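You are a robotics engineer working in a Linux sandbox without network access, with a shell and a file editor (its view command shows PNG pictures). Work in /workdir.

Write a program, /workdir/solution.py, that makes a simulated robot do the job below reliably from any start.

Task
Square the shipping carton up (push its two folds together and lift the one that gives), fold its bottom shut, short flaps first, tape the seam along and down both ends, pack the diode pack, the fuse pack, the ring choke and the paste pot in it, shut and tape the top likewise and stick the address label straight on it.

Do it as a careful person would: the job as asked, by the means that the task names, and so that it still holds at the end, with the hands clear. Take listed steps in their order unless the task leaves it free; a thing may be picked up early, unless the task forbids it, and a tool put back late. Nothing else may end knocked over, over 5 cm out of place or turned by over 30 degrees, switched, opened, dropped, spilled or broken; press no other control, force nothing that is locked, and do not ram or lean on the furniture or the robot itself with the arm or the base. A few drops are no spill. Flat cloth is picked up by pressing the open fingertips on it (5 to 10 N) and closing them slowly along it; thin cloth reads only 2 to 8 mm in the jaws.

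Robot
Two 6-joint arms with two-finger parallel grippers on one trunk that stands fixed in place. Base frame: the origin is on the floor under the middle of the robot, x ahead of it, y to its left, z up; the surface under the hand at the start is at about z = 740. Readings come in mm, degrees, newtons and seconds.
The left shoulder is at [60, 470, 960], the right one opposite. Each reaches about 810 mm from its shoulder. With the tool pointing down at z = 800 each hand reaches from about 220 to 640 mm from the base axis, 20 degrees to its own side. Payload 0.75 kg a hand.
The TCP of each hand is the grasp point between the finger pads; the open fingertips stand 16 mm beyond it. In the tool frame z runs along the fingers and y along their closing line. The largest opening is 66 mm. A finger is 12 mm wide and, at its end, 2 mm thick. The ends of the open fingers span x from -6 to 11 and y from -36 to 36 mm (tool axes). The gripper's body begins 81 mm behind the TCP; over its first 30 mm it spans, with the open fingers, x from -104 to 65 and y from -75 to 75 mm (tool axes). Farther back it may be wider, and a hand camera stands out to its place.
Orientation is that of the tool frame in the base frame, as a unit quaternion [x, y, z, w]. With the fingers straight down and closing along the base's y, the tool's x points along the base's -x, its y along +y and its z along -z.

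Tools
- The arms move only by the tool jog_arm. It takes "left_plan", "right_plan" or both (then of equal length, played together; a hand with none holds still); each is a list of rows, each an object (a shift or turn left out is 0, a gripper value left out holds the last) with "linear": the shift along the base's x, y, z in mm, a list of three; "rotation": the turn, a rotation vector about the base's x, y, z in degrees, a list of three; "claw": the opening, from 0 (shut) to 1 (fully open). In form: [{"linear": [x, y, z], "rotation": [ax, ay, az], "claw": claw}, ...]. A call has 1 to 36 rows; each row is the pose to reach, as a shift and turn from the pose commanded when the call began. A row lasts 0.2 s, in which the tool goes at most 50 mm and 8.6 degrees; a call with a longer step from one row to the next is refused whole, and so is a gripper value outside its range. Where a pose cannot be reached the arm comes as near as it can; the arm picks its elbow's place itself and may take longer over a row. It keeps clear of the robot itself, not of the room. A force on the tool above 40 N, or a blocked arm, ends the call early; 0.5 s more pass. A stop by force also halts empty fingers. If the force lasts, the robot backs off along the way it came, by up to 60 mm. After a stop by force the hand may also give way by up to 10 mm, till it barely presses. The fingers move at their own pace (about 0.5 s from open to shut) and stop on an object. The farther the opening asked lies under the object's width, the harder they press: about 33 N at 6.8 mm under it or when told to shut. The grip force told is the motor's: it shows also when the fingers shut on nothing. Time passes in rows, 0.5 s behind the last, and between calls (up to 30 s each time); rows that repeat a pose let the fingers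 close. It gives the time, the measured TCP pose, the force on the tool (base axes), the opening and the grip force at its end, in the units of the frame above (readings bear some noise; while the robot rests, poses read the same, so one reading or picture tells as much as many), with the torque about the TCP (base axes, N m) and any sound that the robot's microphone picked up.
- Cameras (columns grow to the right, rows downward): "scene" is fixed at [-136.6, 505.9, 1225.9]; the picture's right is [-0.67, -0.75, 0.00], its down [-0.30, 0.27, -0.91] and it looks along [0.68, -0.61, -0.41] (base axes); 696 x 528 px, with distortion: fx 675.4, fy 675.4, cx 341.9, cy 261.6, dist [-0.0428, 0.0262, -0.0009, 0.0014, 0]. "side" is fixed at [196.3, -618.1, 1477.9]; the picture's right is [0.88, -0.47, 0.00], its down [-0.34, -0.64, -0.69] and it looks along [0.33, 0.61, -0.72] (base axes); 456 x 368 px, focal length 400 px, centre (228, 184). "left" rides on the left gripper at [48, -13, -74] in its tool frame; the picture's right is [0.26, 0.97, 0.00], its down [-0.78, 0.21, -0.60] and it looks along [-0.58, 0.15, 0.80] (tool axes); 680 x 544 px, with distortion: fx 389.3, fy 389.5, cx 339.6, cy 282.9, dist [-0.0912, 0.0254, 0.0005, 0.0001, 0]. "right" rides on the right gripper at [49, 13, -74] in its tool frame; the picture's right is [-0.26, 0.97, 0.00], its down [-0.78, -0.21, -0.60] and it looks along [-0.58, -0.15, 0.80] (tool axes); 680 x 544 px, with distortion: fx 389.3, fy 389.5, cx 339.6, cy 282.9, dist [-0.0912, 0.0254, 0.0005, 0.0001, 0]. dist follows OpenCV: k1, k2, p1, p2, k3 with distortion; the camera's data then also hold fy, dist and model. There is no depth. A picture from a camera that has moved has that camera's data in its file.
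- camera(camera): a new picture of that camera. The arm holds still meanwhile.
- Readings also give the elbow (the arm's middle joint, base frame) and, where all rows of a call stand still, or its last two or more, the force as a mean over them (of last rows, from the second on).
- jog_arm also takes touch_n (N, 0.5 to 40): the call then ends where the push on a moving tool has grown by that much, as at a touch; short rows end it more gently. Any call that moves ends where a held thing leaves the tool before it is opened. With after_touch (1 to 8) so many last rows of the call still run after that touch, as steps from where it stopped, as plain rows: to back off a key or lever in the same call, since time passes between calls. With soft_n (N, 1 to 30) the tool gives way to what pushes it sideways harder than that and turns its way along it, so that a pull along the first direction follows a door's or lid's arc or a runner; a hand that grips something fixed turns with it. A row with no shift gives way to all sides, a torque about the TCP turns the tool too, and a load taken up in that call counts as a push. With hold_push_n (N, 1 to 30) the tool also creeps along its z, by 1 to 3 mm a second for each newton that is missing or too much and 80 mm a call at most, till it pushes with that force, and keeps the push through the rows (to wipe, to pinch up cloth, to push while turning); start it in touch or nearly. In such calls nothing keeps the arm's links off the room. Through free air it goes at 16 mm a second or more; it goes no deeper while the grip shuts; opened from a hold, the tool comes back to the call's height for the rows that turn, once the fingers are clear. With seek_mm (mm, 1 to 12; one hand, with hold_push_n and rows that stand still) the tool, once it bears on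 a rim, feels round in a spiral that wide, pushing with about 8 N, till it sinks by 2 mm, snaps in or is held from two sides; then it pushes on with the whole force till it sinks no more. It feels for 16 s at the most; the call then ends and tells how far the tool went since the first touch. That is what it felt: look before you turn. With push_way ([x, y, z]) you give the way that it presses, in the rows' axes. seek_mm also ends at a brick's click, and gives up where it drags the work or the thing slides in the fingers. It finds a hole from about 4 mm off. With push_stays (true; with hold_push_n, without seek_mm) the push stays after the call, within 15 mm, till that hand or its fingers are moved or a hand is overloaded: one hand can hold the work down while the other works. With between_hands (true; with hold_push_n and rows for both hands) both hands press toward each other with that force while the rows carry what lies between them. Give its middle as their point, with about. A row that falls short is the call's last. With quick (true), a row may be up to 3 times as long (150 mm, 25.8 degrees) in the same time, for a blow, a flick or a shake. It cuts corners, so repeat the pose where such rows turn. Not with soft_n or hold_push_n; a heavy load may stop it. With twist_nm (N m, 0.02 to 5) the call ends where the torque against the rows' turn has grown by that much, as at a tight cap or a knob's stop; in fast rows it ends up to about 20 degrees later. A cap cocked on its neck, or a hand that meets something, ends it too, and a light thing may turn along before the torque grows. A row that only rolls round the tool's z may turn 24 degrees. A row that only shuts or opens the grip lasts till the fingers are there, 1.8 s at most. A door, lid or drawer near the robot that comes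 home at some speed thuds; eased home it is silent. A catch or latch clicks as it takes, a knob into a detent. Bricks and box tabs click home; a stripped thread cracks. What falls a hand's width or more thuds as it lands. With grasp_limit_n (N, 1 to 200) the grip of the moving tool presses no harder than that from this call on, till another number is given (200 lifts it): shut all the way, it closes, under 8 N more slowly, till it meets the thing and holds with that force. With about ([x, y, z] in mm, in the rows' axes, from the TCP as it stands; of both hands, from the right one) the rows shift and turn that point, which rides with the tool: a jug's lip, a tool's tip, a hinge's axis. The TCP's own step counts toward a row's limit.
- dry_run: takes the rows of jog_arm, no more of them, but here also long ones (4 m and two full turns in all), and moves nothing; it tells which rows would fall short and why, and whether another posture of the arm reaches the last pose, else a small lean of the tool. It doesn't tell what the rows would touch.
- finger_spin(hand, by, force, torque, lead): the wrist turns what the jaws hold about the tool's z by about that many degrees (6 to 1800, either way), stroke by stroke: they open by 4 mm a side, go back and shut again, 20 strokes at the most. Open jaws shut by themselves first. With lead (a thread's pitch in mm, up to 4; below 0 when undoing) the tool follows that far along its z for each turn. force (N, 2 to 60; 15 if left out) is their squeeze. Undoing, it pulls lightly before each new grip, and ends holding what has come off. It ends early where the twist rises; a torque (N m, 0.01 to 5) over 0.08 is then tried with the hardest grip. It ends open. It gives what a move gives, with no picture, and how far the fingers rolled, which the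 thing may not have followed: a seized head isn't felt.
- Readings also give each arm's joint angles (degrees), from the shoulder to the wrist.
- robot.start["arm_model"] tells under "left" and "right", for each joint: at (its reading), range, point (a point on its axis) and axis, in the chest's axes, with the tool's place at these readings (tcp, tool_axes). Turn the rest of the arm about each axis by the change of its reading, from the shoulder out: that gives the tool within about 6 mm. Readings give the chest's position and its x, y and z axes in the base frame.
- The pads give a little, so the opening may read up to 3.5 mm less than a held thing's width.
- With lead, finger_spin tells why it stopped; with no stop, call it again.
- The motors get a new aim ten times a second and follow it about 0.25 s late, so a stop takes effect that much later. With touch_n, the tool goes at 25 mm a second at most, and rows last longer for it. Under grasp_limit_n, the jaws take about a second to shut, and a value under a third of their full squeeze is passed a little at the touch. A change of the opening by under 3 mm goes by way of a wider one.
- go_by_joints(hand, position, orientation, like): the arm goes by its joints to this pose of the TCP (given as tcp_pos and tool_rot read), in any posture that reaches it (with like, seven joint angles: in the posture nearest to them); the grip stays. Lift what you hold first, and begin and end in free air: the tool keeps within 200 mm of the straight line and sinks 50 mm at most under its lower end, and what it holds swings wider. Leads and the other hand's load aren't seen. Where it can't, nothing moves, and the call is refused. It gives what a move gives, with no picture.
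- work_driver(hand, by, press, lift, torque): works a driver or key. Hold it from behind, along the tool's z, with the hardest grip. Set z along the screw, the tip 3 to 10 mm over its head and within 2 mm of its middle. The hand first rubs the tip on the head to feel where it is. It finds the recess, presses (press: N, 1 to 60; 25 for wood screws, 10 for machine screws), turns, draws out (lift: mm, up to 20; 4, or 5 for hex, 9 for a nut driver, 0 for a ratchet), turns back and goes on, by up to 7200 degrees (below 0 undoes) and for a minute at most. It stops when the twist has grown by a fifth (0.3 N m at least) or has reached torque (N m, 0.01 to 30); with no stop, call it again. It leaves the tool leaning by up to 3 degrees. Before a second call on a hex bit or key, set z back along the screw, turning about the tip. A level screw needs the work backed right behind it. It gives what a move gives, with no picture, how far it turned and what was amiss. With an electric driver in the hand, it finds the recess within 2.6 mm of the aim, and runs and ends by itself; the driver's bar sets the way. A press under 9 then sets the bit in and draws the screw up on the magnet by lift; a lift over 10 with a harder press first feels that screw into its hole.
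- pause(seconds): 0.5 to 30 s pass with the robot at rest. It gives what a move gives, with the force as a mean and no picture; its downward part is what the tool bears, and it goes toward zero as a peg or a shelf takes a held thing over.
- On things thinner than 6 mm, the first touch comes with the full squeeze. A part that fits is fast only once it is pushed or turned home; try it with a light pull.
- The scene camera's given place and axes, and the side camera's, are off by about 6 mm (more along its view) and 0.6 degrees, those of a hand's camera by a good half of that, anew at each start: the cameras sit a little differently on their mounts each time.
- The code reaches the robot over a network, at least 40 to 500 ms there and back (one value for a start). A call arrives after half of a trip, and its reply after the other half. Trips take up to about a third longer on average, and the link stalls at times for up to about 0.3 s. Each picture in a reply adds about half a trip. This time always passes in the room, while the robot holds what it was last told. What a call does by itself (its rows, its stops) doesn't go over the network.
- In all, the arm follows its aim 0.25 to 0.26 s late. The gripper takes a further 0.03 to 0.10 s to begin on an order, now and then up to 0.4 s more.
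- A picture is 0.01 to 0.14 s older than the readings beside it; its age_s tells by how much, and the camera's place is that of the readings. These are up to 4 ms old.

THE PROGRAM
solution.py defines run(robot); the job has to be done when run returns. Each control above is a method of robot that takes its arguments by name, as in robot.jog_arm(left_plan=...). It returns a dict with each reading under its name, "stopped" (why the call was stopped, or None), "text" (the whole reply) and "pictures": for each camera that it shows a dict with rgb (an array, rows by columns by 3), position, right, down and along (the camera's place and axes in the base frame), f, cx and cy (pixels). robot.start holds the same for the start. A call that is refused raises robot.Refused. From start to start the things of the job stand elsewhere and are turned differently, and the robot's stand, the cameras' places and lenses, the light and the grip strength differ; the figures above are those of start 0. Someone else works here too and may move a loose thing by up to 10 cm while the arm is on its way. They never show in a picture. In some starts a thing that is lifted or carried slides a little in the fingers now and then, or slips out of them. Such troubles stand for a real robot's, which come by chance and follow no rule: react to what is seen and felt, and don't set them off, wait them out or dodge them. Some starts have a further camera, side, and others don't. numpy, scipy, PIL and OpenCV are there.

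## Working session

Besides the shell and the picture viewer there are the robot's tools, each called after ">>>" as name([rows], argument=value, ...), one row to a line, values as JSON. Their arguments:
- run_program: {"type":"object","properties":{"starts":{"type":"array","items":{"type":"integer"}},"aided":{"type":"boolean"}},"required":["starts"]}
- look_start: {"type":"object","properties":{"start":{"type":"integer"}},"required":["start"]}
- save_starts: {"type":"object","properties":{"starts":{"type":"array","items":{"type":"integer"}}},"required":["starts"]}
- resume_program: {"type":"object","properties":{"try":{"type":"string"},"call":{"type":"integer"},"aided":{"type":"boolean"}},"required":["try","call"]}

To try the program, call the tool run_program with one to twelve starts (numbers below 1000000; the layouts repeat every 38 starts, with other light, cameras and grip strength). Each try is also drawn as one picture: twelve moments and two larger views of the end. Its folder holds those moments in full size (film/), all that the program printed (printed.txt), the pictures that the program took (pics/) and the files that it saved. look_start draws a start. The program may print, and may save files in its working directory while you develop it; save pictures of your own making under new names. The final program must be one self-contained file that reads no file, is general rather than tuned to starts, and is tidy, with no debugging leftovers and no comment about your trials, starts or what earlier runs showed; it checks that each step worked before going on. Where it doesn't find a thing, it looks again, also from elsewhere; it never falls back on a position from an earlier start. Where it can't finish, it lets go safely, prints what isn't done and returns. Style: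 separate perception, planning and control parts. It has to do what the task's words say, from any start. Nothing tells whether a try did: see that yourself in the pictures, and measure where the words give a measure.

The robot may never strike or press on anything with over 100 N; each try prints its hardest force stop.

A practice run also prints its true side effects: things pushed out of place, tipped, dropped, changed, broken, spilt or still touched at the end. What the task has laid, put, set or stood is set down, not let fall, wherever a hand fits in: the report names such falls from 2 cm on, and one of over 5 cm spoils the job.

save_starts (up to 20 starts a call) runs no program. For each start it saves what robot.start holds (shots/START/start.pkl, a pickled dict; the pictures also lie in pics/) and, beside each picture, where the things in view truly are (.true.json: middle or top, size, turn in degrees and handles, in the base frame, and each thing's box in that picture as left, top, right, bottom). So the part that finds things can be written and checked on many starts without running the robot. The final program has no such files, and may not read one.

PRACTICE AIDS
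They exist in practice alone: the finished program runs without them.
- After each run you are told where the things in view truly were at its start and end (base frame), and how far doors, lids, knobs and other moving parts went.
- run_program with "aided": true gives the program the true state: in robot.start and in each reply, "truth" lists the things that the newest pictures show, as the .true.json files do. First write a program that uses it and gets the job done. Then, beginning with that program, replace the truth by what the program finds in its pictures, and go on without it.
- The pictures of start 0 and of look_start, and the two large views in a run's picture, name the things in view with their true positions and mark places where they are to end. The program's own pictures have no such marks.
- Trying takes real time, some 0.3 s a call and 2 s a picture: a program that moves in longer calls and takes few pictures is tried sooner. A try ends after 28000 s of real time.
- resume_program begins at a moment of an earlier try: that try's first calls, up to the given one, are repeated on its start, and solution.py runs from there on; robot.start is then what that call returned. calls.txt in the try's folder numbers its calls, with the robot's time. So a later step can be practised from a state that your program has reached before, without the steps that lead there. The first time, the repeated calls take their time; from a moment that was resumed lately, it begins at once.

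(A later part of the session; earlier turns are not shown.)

```bash
cd /workdir; sed -n 331,610p prog/d_stages.py
```

```text
def on_flap(carton, index, radius=50):
    """The fingertip on the outside of a flap at any angle; the stance's azimuth counts from the wall's normal."""
    level = carton.walls()[index][0][:3, :3]
    hinged = functools.cache(functools.partial(carton.flap, index))

    def tool(stance, angle, out):
        flap = hinged(angle)
        return touching(level @ stance, apply(flap, (BOARD + out, 0, radius)), flap[:3, 0])
    return tool


def plan_short_flaps(scene, carton):
    samples = [(0, 20), (0, 0), (45, 0), (90, 0), (130, 0), (60, 0)]
    cartons = [replace(carton, up=(angle, angle, 0, 0)) for angle, _ in samples]
    return plan_hands(scene, samples, cartons, *(Wish(hand, on_flap(carton, SHORT_FLAP[hand]),
                                                      stances((0, -30, 30), (25, 20, 32, 40))) for hand in HANDS))


def short_flap_scores(scene, carton):
    yield clearance(scene, [carton]).min()
    yield plan_short_flaps(scene, carton).score


def plan_first_long_flap(scene, carton):
    """The right fingers, spread, hold both short flaps down while the left hand folds its long flap."""
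    fold = on_flap(carton, LONG_FLAP['left'])

    def spreader(stance, angle, out, height):
        return carton.frame @ with_tip_at(stance, np.array([0, -20 - sin(8) * max(height - 47, 0), height]))

    samples = [(0, 20, 130), (0, 0, 22), (45, 0, 22), (90, 0, 22), (90, 0, 130)]
    return plan_hands(scene, samples, None, Wish('right', spreader, stances((-90,), (8,), (180,)), 50, standoff=0),
                      Wish('left', lambda stance, angle, out, height: fold(stance, angle, out),
                           stances((10, -10, 30, 50), (47, 54, 40), (180, 150, -150, 120, -120, 0))))


def plan_second_long_flap(scene, carton, left):
    """The right hand folds its long flap while the left, at the pose left, keeps the other one down."""
    samples = [(0, 20), (0, 0), (45, 0), (90, 0), (45, 0)]
    cartons = [replace(carton, up=(90, 90, 90, angle)) for angle, _ in samples]
    return plan_hands(scene, samples, cartons, Wish('left', lambda *_: left, [(0, None)], standoff=0),
                      Wish('right', on_flap(carton, LONG_FLAP['right'], 56), stances((0, -25, 25), (35, 28, 42))))


# ---- Taping. The roller runs toward the robot; a station is its place along the seam, its height
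# above the top, and the gun's tilt toward the way it runs.

SHALLOW_GRIP = pose(axes_from(-Z, -X), (-190, 32, -8))
DEEP_GRIP = shifted(SHALLOW_GRIP, -22 * Z)
BALANCED = 22.0
NOSE = np.array([(ROLLER * cos(a), ROLLER * sin(a), -GUN_HALF) for a in range(0, 360, 10)])


def gun_on_nose(table, foot, yaw, pitch, tilt=0):
    """The gun with its handle raised by pitch and its roller on the bench."""
    rotation = rot_z(yaw) @ rot_y(pitch) @ rot_z(tilt)
    return pose(rotation, np.append((foot + GUN_HALF * rotation[:, 2])[:2], table - (NOSE @ rotation.T)[:, 2].min()))


def plan_raising(scene, gun):
    """The gun is drawn up on its nose; the tool is told by the share of that way, the tilt and the grip."""
    def tool(value, share, tilt, grip):
        foot, yaw = value
        drawn = min(share / 0.75, 1)
        return gun_on_nose(scene.table, (1 - drawn) * gun[:3, 3] + drawn * foot,
                           yaw_of(gun) + drawn * (yaw - yaw_of(gun)), 90 * share, tilt) @ grip

    options = [(np.linalg.norm((x, y) - gun[:2, 3]) / 60 + abs(yaw + 90) / 15, (np.array([x, y, 0]), yaw))
               for x in (400, 450, 500) for y in (-380, -430, -480, -530) for yaw in (-90, -110, -70)]
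    samples = [(share, 0, SHALLOW_GRIP) for share in (0, 0.25, 0.5, 0.75, 1)] + [(1, BALANCED, DEEP_GRIP)]
    load = moved_balls(inverse(SHALLOW_GRIP), GUN_BALLS[GUN_BALLS[:, 0] < -60])
    return plan_hands(replace(scene, gun=None), samples, None, Wish('right', tool, options, 30, 54, load, 0), touched=('table',))


def seam_frame(carton):
    return carton.frame @ flat_pose(0, 0, OUTER[2], 180)


def gun_at(carton, along, height, tilt):
    return seam_frame(carton) @ pose(rot_z(90) @ rot_y(90) @ rot_z(tilt), (along, 0, height))


def gun_wrench(tool, force):
    """What the hand has to bear for the gun's weight and for a force at its roller."""
    gun, tcp, weight = tool @ inverse(DEEP_GRIP), tool[:3, 3], GUN_WEIGHT * Z
    moment = np.cross(gun[:3, 3] - tcp, force) + np.cross(apply(gun, GUN_MIDDLE) - tcp, weight)
    return np.append(force + 1.4 * weight, moment / 1000)


def gun_way(scene, start, goal, load):
    """Poses for straight moves, on which the gun keeps hanging as it does."""
    def tool(corners_, leg, share):
        return blend(corners_[leg], corners_[leg + 1], share)

    top = max(start[2, 3], goal[2, 3])
    options = [(rise / 30 + abs(late - 0.5) * 2, (start, shifted(via, Z * (top + rise - via[2, 3])), goal)) for rise in (0, 40, 80)
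               for late in (0, 0.5, 1) for via in (blend(start, goal, late), pose(blend(start, goal, 0.5)[:3, :3], (start[0, 3], goal[1, 3], 0)),
                                                   pose(blend(start, goal, 0.5)[:3, :3], (goal[0, 3], start[1, 3], 0)))]
    samples = [(0, 0.33), (0, 0.67), (0, 1), (1, 0.33), (1, 0.67)]
    _, best = Reach('right', scene.blocks(), gap=22, load=load, elbow=54).best(tool, samples, options)
    return [best(0, 1), goal]


def plan_taping(scene, carton):
    """The right hand's tool takes a station and the share of the last tilt; the left one presses and braces."""
    def right(last_tilt, along, height, share, aside=0):
        return shifted(gun_at(carton, along, height, 5 + share * (last_tilt - 5)) @ DEEP_GRIP, -aside * carton.frame[:3, 1])

    stations = [(-140, -35, 0, 110), (-135, -35, 0), (-112, 24, 0), (-5, 13, 0), (50, 13, 0.5), (103, 13, 1),
                (128, 8, 1), (116, -44, 1), (150, -30, 0.3), (170, 60, 0.1)]
    gun = Wish('right', right, [(0, 64), (3, 58), (6, 52)], 22, LOADED_ELBOW, moved_balls(inverse(DEEP_GRIP), GUN_BALLS), 0)
    return plan_hands(replace(scene, gun=None), stations, None, gun, touched=('carton',))


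def plan_pressing(scene, carton, taping, bracing):
    """The left hand straddles the seam until the tape holds, then braces the carton beside the seam."""
    spot, gap = ((-10, 52), 0) if bracing else ((-52, 0), FULL_GAP)
    stations = [(-5, 13, 0), (50, 13, 0.5), (103, 13, 1), (116, -44, 1)] if bracing else [(-112, 24, 0), (-5, 13, 0)]

    def left(stance, *_):
        return carton.frame @ touching(stance, np.append(spot, OUTER[2]), Z)

    options = stances((90, 70, 110), (45, 38, 52), (180, 120, -120, 0)) if bracing else stances((140, 125, 160), (38, 30, 46), (180, 0))
    gun = Wish('right', lambda _, *station: taping.tools['right'](*station), [(0, None)], 22,
               load=moved_balls(inverse(DEEP_GRIP), GUN_BALLS), standoff=0)
    return plan_hands(replace(scene, gun=None), stations, [replace(carton, up=SHUT)] * len(stations), gun, Wish('left', left, options, gap))


def taping_scores(scene, carton):
    taping = plan_taping(scene, carton)
    yield taping.score
    for bracing in (False, True):
        yield plan_pressing(scene, carton, taping, bracing).score + 4


def long_flap_scores(scene, carton):
    yield clearance(scene, [carton]).min()
    yield from taping_scores(scene, carton)
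    first = plan_first_long_flap(scene, carton)
    yield first.score
    yield plan_second_long_flap(scene, carton, first.tools['left'](90, 0, 0)).score


# ---- Packing. The left hand brings each good from the tray to a spot on the bench; the right one,
# which can lean so as to pass between the flaps, puts it in. A good's frame has x along its length.

SLOTS = {'diode pack': (34, 25), 'ring choke': (34, -42), 'fuse pack': (-34, 35), 'paste pot': (-34, -41)}


def grip_of(name, lean, roll, height, offset=0):
    """The tool in the good's frame: jaws level and across it, the wrist leaning toward +x, the tip at that height."""
    middle = (height + GOODS[name][2]) / 2
    return with_tip_at(leaning(0, lean, roll), np.array([offset - (middle - height) * sin(lean) / cos(lean), 0, height]))


def turned_goods(name, frame):
    """The frames that look alike to the hand."""
    return [frame @ flat_pose(0, 0, 0, yaw) for yaw in range(0, 360, 20 if name in ROUND else 180)]


def plan_taking(scene, hand, name, frame, grips):
    """The tool takes a height above the good. Jaws may come in askew, as the good turns into them."""
    def tool(value, height):
        return shifted(value[0], height * Z)

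    if not grips:
        return Plan(-99, {}), None
    askew = [(0, WORLD)] if name in ROUND else [(abs(yaw) / 4 + abs(tilt) / 3, pose(rot_z(yaw) @ rot_x(tilt)))
                                                for yaw in (0, -12, 12) for tilt in (0, -12, 12, -22, 22)]
    centre = pose(None, GOODS[name][2] / 2 * Z)
    options = [(cost + extra, (turned @ centre @ twist @ inverse(centre) @ grip, grip)) for cost, grip in grips
               for turned in turned_goods(name, frame) for extra, twist in askew]
    others = replace(scene, goods={other: place for other, place in scene.goods.items() if other != name})
    touched = ('table',) + ('tray',) * (scene.tray is not None)
    plan = plan_hands(others, [(0,), (50,)], None, Wish(hand, tool, options, taking_gap(name)), touched=touched)
    return plan, plan.tools[hand].args[0][1]


def taking_gap(name):
    return min(GOODS[name][1] + 20, FULL_GAP) if name in GOODS else 20


def handover_spots(scene, name):
    """Frames on the bench with room for a good and for the right hand that takes it, each with a cost."""
    spots = [(abs(y + 90) / 100, flat_pose(x, y, scene.table, toward_shoulder('left', np.array([x, y, 0])) + swing))
             for x in (scene.edge[0, 3] + 65, 400, 460, 520) for y in (-20, -60, -100, -140, -180) for swing in (0, -25)]
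    frames, blocks = np.array([frame for _, frame in spots]), scene.blocks('table', name)
    reach = Reach('right', blocks, gap=FULL_GAP)
    grip = grip_of('ring choke', 20, 0, 8)
    room = np.maximum(*(reach.margins((frames @ turned @ grip)[:, None]) for turned in (WORLD, flat_pose(0, 0, 0, 180))))
    return list(itertools.compress(spots, (room > 10) & (block_gaps(frames[:, None, :3, 3], 0, blocks) > 55)))


def plan_handover(scene, name, grips, hand='left'):
    """Where a hand sets a thing down; the tool takes a height above that place."""
    def tool(value, height):
        return shifted(value, height * Z)

    options = [(cost + extra, frame @ turned @ grip) for cost, frame in handover_spots(scene, name) for extra, grip in grips
               for turned in (WORLD, flat_pose(0, 0, 0, 180))[:1 + (hand == 'right' or name == 'label')]]
    if not options:
        return Plan(-99, {})
    return plan_hands(scene, [(0,), (50,)], None, Wish(hand, tool, options, FULL_GAP), touched=('table',))


def handover_grips(scene, name):
    """The left hand's grips on a good, each with a cost that also tells how well it can then be set down."""
    grips = [grip_of(name, lean, roll, 4 if name == 'ring choke' else 8) for lean in (18, 26, 34, 42, 50) for roll in (0, 180)]
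    scores = [plan_handover(scene, name, [(0, grip)]).score for grip in grips]
    return [(max(ENOUGH - score, 0) + index / 4, grip) for index, (score, grip) in enumerate(zip(scores, grips)) if score > 0]


def plan_placing(scene, carton, name, grip=None):
    """The tool takes a height above the good's slot. The hand leans toward the carton's middle."""
    along, across = SLOTS[name]

    def tool(value, height):
        grip, tilt, hover = value
        rotation = rot_y(-np.sign(along) * tilt) @ rot_z(-90 * np.sign(across))
        floor = -SHORT_HINGE + hover + GOODS[name][1] / 2 * sin(tilt)
        return carton.frame @ pose(rotation, (along, across, floor + height)) @ grip

    low = 4 if name == 'ring choke' else 12
    grips = [(0, grip)] if grip is not None else [(rise / 3 + abs(offset) / 6, grip_of(name, lean, 0, low + rise, offset))
                                                  for lean in (14, 18, 22, 26) for rise in (0, 3) for offset in (0, -8)]
    options = [(cost + tilt / 8 + hover / 3, (grip, tilt, hover)) for cost, grip in grips for tilt in (0, 5, 10, 15) for hover in (1, 6, 11)]
    return plan_hands(replace(scene, goods={}), [(150,), (60,), (25,), (0,)], [carton] * 4,
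                      Wish('right', tool, options, GOODS[name][1] + 8, standoff=0))


def packing_scores(scene, carton, names):
    yield clearance(scene, [carton]).min()
    for name in sorted(names, key=lambda name: SLOTS[name][1]):
        yield plan_placing(scene, carton, name).score + 6
    yield plan_handover(replace(scene, carton=carton), 'diode pack', [(0, grip_of('diode pack', 34, roll, 8)) for roll in (0, 180)]).score


# ---- Labelling. A label's frame has x from its free end toward its far end.

def label_grip(frame, along, height, tilt):
    return frame @ with_tip_at(axes_from((cos(tilt), 0, -sin(tilt)), Y), np.array([along, 0, height]))


def plan_peeling(scene):
    """The tool takes the length by which it stands back from the label's free end."""
    def tool(_, back):
        return backed(label_grip(scene.label, 15 - LABEL_SIZE[0] / 2, 3, 50), back)
    return plan_hands(scene, [(0,)], None, Wish('left', tool, [(0, None)], 26), touched=('label', 'feeder'))


def label_place(carton):
    return carton.frame @ pose(None, (0, 20, OUTER[2]))


def plan_laying(scene, carton):
    """The left hand lays the label down as it hangs; the right one dabs it. Each takes its own spot."""
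    place = label_place(carton)

    def right(stance, _, spot):
        return touching(stance, apply(place, spot), Z)

    samples = [((-20, 110, 40), (70, -70, 60)), ((-34, 35, 36), (70, -70, 60)), ((-42, 7, 35), (40, 0, 0)),
               ((-75, 14, 35), (40, 0, 0)), ((-110, 70, 35), (0, 0, 0))]
    return plan_hands(scene, samples, [carton] * 5, Wish('left', lambda _, station, spot: label_grip(place, *station), [(0, None)], 10, standoff=0),
                      Wish('right', right, stances((-130, -100, -70), (25, 15, 35))))


def labelling_scores(scene, carton):
    yield clearance(scene, [carton]).min()
    yield plan_laying(scene, carton).score
```

```bash
cd /workdir; sed -n 1,360p prog/f_job.py
```

```text
from e_control import *


# ======================================================================================
# The job. Every step looks, plans, acts and checks, and can be begun again from any state.
# ======================================================================================

REST = (20, -20, 120, 0, 70, 20)
CALIBRATION_POSTURES = {
    'left': ((50, 34, 76, -86, 25, -122), (51, 32, 71, -15, 49, 25), (66, 44, 76, -100, 72, -11), (56, 43, 68, -72, 40, 74),
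             (51, 16, 82, 14, 26, 121), (29, -32, 134, 48, 27, 21), (80, 1, 135, -90, 63, 12)),
    'right': ((64, 37, 84, -82, 68, -112), (47, 29, 73, -55, 62, -12), (58, 42, 69, -65, 51, 120), (35, 25, 72, 10, 63, 24),
              (-6, 2, 111, 73, 48, 64), (44, -35, 154, -77, 22, 5), (65, -29, 144, -107, 35, -111))}
VIEWPOINTS = ((0, 1), (35, 0.9), (-35, 1.25), (10, 1.6), (60, 1.1))    # swing round the thing, and share of the distance
GOOD_FIT = 0.5
NO_PUSH = wrench()


class Moved(Trouble):
    """A thing is no longer where it was seen."""


class Eyes:
    """Takes the cameras to the things and keeps the scene up to date."""

    def __init__(self, rig, scene):
        self.rig, self.scene = rig, scene
        self.other_states = ()

    def look(self, hand, point, swing=0, elevation=52, distance=340):
        """A list with one view of the point, or an empty one if the camera cannot get there."""
        rig = self.rig
        plan = plan_look(self.scene, hand, rig[hand].mount, rig[OTHER[hand]].balls(), point,
                         toward_shoulder(hand, point) + swing, elevation, distance)
        if plan.score < 0 or rig[hand].held:
            return []
        rig.travel(hand, plan.tools[hand](), FULL_GAP, hold=2)
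        return [rig.picture(hand)]

    def find(self, name, near, hands, reach=130, swing=180, rise=0, distance=340, wanted=2, views=()):
        """The frame of a rigid thing, and the views that showed it."""
        views = list(views)
        for (side, far), hand in zip(VIEWPOINTS, itertools.cycle(hands)):
            views += self.look(hand, apply(near, LOOKS[name].centre), side, 66, distance * far)
            frame, quality = locate(views[-2:], name, near, reach, swing, rise)
            if quality > LOOKS[name].good_fit:
                if len(views) >= wanted:
                    return frame, views
                near = frame
        raise Trouble(f'the {name} was not found')

    def confirm(self, hand, name, frame):
        """Looks once more from where the hand stands, just before it takes the thing."""
        found, quality = locate([self.rig.picture(hand)], name, frame, 0)
        if quality < 0.6 * LOOKS[name].good_fit or np.linalg.norm(apply(found, LOOKS[name].centre) - apply(frame, LOOKS[name].centre)) > 9:
            raise Moved(f'the {name} is not where it was seen')

    def see_carton(self, hands=HANDS, skew=False, flaps=()):
        """Finds the carton anew; returns the views."""
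        scene = self.scene
        for swing, far in VIEWPOINTS[:4]:
            views = [view for hand in hands for view in self.look(hand, scene.carton.middle, swing, 50, 360 * far)]
            fits = [locate_carton(views, state, skew, flaps) for state in (scene.carton, *self.other_states)]
            carton, quality = max(fits, key=lambda found: found[1])
            if quality > GOOD_FIT:
                scene.carton, self.other_states = carton, ()
                return views
        raise Trouble('the carton was not found')

    def confirm_carton(self, hand):
        if disagreement(self.rig.picture(hand), self.scene.carton) > 0.12:
            raise Moved('the carton is not where it was seen')


class Job:
    def __init__(self, robot):
        self.scene = Scene()
        self.rig = Rig(robot, self.scene)
        self.eyes = Eyes(self.rig, self.scene)
        self.tries = 0
        self.wary = True
        self.gun_home = None
        self.taped = self.label_laid = False

    def stages(self):
        def closing(end):
            return [(f'folding the short {end} flaps', self.fold_short_flaps),
                    (f'folding the long {end} flaps', self.fold_long_flaps), (f'taping the {end}', self.tape)]

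        return [('calibrating the cameras', self.calibrate), ('finding the things', self.survey),
                ('opening the carton', self.open_carton), ('squaring the carton', self.overbend),
                ('standing the carton up', self.stand_up), *closing('bottom'), ('turning the carton over', self.turn_over),
                *((f'packing the {name}', functools.partial(self.pack, name)) for name in GOODS),
                *closing('top'), ('sticking the label on', self.stick_label)]

    def attempt(self, stage):
        """Does a step; after trouble the hands are drawn back, the carton is found anew and it is tried again."""
        self.tries, surprises = 0, 0
        for attempt in itertools.count():
            self.wary = surprises < 2
            try:
                if attempt:
                    self.recover()
                return stage()
            except Moved as trouble:
                print(trouble)
                surprises += 1
            except (Trouble, self.rig.robot.Refused) as trouble:
                print(trouble)
                self.tries += 1
                if self.tries >= 5:
                    raise Trouble(trouble) from trouble

    # ---- Common moves

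    def rest(self, *hands):
        for hand in hands:
            self.rig.travel(hand, REST)

    def approach(self, poses, gaps, back=STANDOFF, check=True):
        """Brings the hands along their fingers to poses by the carton, after a last look at it."""
        for hand, tool in poses.items():
            self.rig.travel(hand, backed(tool, back), gaps[hand], hold=1)
        if check and self.wary:
            self.eyes.confirm_carton(list(poses)[-1])
        self.rig.move(step=15, hold=1, **poses)
        self.rig.settle(*poses)

    def leave(self, *hands, back=STANDOFF):
        self.rig.move(step=15, pushes=dict.fromkeys(hands, NO_PUSH), **{hand: backed(self.rig[hand].goal, back) for hand in hands})

    def withdraw(self):
        """Frees both hands from whatever they touch, keeping what they carry."""
        rig = self.rig
        for hand in HANDS[::-1]:
            arm = rig[hand]
            arm.let_be() if not arm.held else None
            if arm.held and not holds(arm):
                self.scene.lose(arm.held[0], arm.tool @ inverse(arm.held[1]))
                arm.release()
            if not arm.held and arm.gap > arm.opening + 1:
                rig.stay(3, gaps={hand: min(arm.gap + 14, FULL_GAP)})
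            for _ in range(4):
                goal = plan_retreat(self.scene, hand, arm.goal, arm.opening, arm.load, rig[OTHER[hand]].balls())
                if goal is None:
                    break
                rig.move(step=12, **{hand: goal})

    def recover(self):
        self.withdraw()
        if self.rig['right'].held and self.rig['right'].held[0] == 'gun':
            self.return_gun()
        carton = self.scene.carton
        if carton is not None and self.scene.gun is not None:
            self.eyes.see_carton(skew=carton.lying and carton.up == carton.down, flaps=range(4) if carton.standing else ())

    def give_up(self):
        """Sets down what the hands hold and takes them away."""
        self.withdraw()
        for hand in HANDS:
            if self.rig[hand].held:
                self.return_gun() if self.rig[hand].held[0] == 'gun' else self.set_aside(hand)
        self.rest(*HANDS)

    # ---- Getting to know the room

    def calibrate(self):
        rig, views = self.rig, {hand: [] for hand in HANDS}
        self.rest('right')
        for hand in HANDS:
            for posture in CALIBRATION_POSTURES[hand]:
                rig.travel(hand, posture + rig.rng.uniform(-1, 1, 6) * (3, 0, 0, 6, 6, 12) * (self.tries > 0), hold=3)
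                views[hand].append(rig.picture(hand))
            self.rest(hand)
        found, spots, doubt = calibrate(views['left'] + views['right'])
        if doubt > 0.6:
            raise Trouble('the pictures do not agree')
        self.scene.card = find_card(spots, self.scene.table)
        for hand in HANDS:
            rig[hand].recalibrate(*found[hand], table_tint(views[hand]))

    def find_feeder(self, near, reach):
        scene = self.scene
        scene.label, views = self.eyes.find('label', near, ('left',), reach, 50, 3, 300)
        scene.feeder = scene.label @ pose(None, (26, 0, -FEEDER_SIZE[2]))
        return views

    def survey(self):
        scene, eyes = self.scene, self.eyes
        views = self.find_feeder(flat_pose(350, 130, scene.table + FEEDER_SIZE[2], 0), 200)
        scene.table = scene.feeder[2, 3]
        scene.tray, over_tray = eyes.find('tray', flat_pose(575, 190, scene.table, 0), ('left',), 170)
        for name in GOODS:
            near = shifted(scene.tray, TRAY_FLOOR * Z)
            frame, quality = locate(over_tray, name, near, 95)
            scene.goods[name] = frame if quality > LOOKS[name].good_fit else eyes.find(name, near, ('left',), 110, distance=260)[0]
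        middle, over_carton = eyes.find('flat carton', flat_pose(460, -160, scene.table, -90), HANDS, 180, distance=420)
        gun, over_gun = eyes.find('gun', flat_pose(625, -540, scene.table + GUN_HALF, 0), ('right',), 180, 40, distance=400)
        scene.edge = find_edge(views + over_carton + over_gun, scene.table)
        scene.carton, scene.gun = flat_carton(giving_way(over_carton, middle)), gun

    # ---- Moving the carton

    def bring(self, scores, seeds):
        """Moves the carton until it stands where scores(scene, carton) are good."""
        scene = self.scene
        for moving in (3, 6, 9, 12, 12, 12):
            start = scene.carton
            score, goal = best_place(start, seeds, lambda there: itertools.chain(scores(scene, there), reaching_scores(scene, start, there)), moving)
            if score < 0:
                raise Trouble('there is no room for the carton')
            if goal is start:
                return start
            self.drag(goal) if start.skew < 45 else self.draw(goal) if start.pinchable else self.carry(goal)
            self.eyes.see_carton()
            seeds = [(*goal.middle[:2], yaw_of(goal.frame))]
        raise Trouble('the carton does not go where it is led')

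    def drag(self, goal):
        """Slides the flat carton toward the goal: with both hands, or without a turn with the right one alone."""
        rig, scene = self.rig, self.scene
        _, way = best_slide(scene, scene.carton, goal)
        straight = slides(scene.carton, scene.carton.moved(goal.middle - scene.carton.middle, 0))[0]
        for way, hands in [(way[:count], HANDS) for count in (7, 5, 3)] + [(straight[:count], ('right',)) for count in (7, 5, 3)]:
            plan = plan_drag(scene, way, hands)
            if min(plan.score, passage(scene, way)) > 0:
                break
        else:
            raise Trouble('the flat carton is out of reach')
        self.approach({hand: shifted(tool, 12 * Z) for hand, tool in plan.poses(way[0]).items()}, dict.fromkeys(hands, 0))
        rig.move(step=5, hold=2, pushes=dict.fromkeys(hands, -11 * Z), **plan.poses(way[0]))
        rig.move(step=8, hold=2, **plan.ways([(carton,) for carton in way[1:]]))
        scene.carton = way[-1]
        rig.move(step=6, pushes=dict.fromkeys(hands, NO_PUSH), **{hand: shifted(rig[hand].tool, 12 * Z) for hand in hands})
        self.leave(*hands)

    def draw(self, goal):
        """Leads the open carton over the bench by a long flap."""
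        rig, scene = self.rig, self.scene
        _, way = best_slide(scene, scene.carton, goal)
        plan = plan_pinch(scene, way)
        self.rest('left')
        self.approach(plan.poses(way[0]), {'right': 30})
        rig.stay(4, gaps={'right': 0})
        if rig['right'].gap < 0.8:
            rig.stay(2, gaps={'right': 30})
            raise Trouble('the fingers missed the flap')
        rig.move(step=14, turning=4, hold=2, right=[shifted(plan.tools['right'](carton), Z) for carton in way])
        scene.carton = goal
        rig.stay(3, gaps={'right': 26})
        self.leave('right')

    def carry(self, goal):
        """Takes the carton between both hands to the goal."""
        rig, scene = self.rig, self.scene
        start = scene.carton
        plan, way = plan_carry(scene, start, goal), carry_way(scene, start, goal)
        if plan.score < 0:
            raise Trouble('the hands cannot carry the carton there')
        grip, half = squeeze_frame(start)

        def squeeze(carton):
            across = (carton.frame @ grip)[:3, 0]
            return {'left': 7 * across, 'right': -7 * across}

        self.approach(plan.poses(start, 20), {'left': 0, 'right': SPREAD}, 30)
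        rig.move(step=8, **plan.poses(start, 0))
        rig.stay(4, pushes=squeeze(start))
        self.eyes.other_states = (start, goal)
        for part in (way[1:6], way[6:10], way[10:-1]):
            rig.move(step=12, pushes=squeeze(part[-1]), **plan.ways([(carton, 0) for carton in part]))
            scene.carton = min((start, goal), key=lambda state: apart(state.frame, part[-1].frame)[1])
        rig.move(step=4, hold=2, **plan.poses(goal.at(shifted(goal.frame, -2 * Z)), 0))
        scene.carton = goal
        rig.move(step=6, pushes=dict.fromkeys(HANDS, NO_PUSH), **plan.poses(goal, 20))
        self.leave(*HANDS, back=30)

    # ---- Squaring up

    def open_carton(self):
        rig, scene = self.rig, self.scene
        if scene.carton.skew > 12:
            return
        scene.carton = replace(scene.carton, skew=FLAT)
        carton = self.bring(squaring_scores, grid((400, 450, 500), (-90, -150, -210, -270), (-90, -70, -110)))
        plan, along = plan_opening(scene, carton), carton.footing()[:3, 0]
        self.approach({hand: shifted(tool, Z * (scene.table + 6 - lowest(tool))) for hand, tool in plan.poses(FLAT, 12).items()},
                      dict.fromkeys(HANDS, 0), 30)
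        rig.feel_down(*HANDS)
        level = {hand: lowest(rig[hand].tool) - scene.table for hand in HANDS}
        level['right'] += (0, 1.2, -1, 2, 0)[self.tries]

        def poses(skew, out):
            return {hand: shifted(tool, Z * (level[hand] - (hand == 'left'))) for hand, tool in plan.poses(skew, out).items()}

        def pushes(force):
            return {'left': 0.75 * force * along, 'right': -force * along}

        def span():
            return np.linalg.norm(apply(rig['left'].tool, FINGERTIP) - apply(rig['right'].tool, FINGERTIP))

        force = (17, 17, 19, 19, 15)[self.tries]
        rig.move(step=4, hold=1, **poses(FLAT, 9))
        rig.settle('right', within=0.8)
        rig.move(step=4, hold=1, **poses(FLAT, 0))
        rig.stay(8, pushes=pushes(force))
        flat_span = span()
        for skew in (10, 25):
            rig.move(step=5, hold=1, **poses(skew, 0))
        if span() > flat_span - 3.5:
            rig.move(step=8, **poses(FLAT, 0))
            rig.move(step=4, pushes=pushes(0), **poses(FLAT, 12))
            raise Trouble('the fold did not give')
        for skew, share in ((35, 0.85), (45, 0.68), (55, 0.45), (60, 0.35)):
            rig.move(step=8, pushes=pushes(share * force), **poses(skew, 0))
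        rig.move(step=12, pushes=pushes(0), **{hand: [poses(45, 2)[hand], poses(20, 20)[hand]] for hand in HANDS})
        scene.table += (level['left'] + level['right']) / 2
        scene.carton = replace(carton, skew=21).on(scene.table)
        self.leave(*HANDS, back=30)
        self.eyes.see_carton(skew=True)
        if scene.carton.skew <= 12:
            raise Trouble('the carton fell flat again')

    def overbend(self):
        """Bends the walls past the square, so that they spring back to it."""
        rig, scene = self.rig, self.scene
        self.open_carton()
        carton = scene.carton
        if carton.skew < 85:
            plan = plan_overbend(scene, carton)
            if plan.score < -14:
                raise Trouble('the hands cannot reach the opened carton')
            footing, wall = carton.footing(), plan.tools['right']
            first = max(10, carton.skew - 12)
            pin = plan.tools['left'](first, 165, BOARD)
            self.approach({'left': shifted(pin, 5 * Z), 'right': wall(first, 165, BOARD)}, dict.fromkeys(HANDS, 0), 35)
            rig.move(step=6, hold=1, pushes={'left': -14 * Z}, left=pin, right=wall(first, 150, BOARD))
            arc = [(angle, 133, max(BOARD, 20 - (angle - first - 10) / 3)) for angle in np.arange(first + 15, 136, 5)]
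            rig.move(step=12, right=[wall(*station) for station in arc])
            rig.move(step=6, pushes={'right': -3 * footing[:3, :3] @ unit(X + Z)}, right=wall(141, 133, BOARD))
            rig.wait(10)
            rig.move(step=12, pushes={'right': NO_PUSH}, right=[wall(angle, 133, BOARD) for angle in range(130, 70, -10)] + [wall(60, 150, 30)])
            scene.carton = replace(carton, skew=90)
            self.leave(*HANDS)
            self.eyes.see_carton(skew=True)
        if scene.carton.skew < 85:
            raise Trouble('the carton is not square yet')

    def stand_up(self):
        scene = self.scene
        if scene.carton.lying:
            start = scene.carton = replace(scene.carton, skew=90)
            _, goal = best_place(stood_up(scene, start), grid((380, 430, 480), (-60, -120, -180), (-90,)),
                                 lambda there: itertools.chain(short_flap_scores(scene, there), [plan_carry(scene, start, there).score]), 0)
            self.carry(goal)
            self.eyes.see_carton()
        if not scene.carton.standing:
            raise Trouble('the carton does not stand on its flaps')

    def turn_over(self):
```

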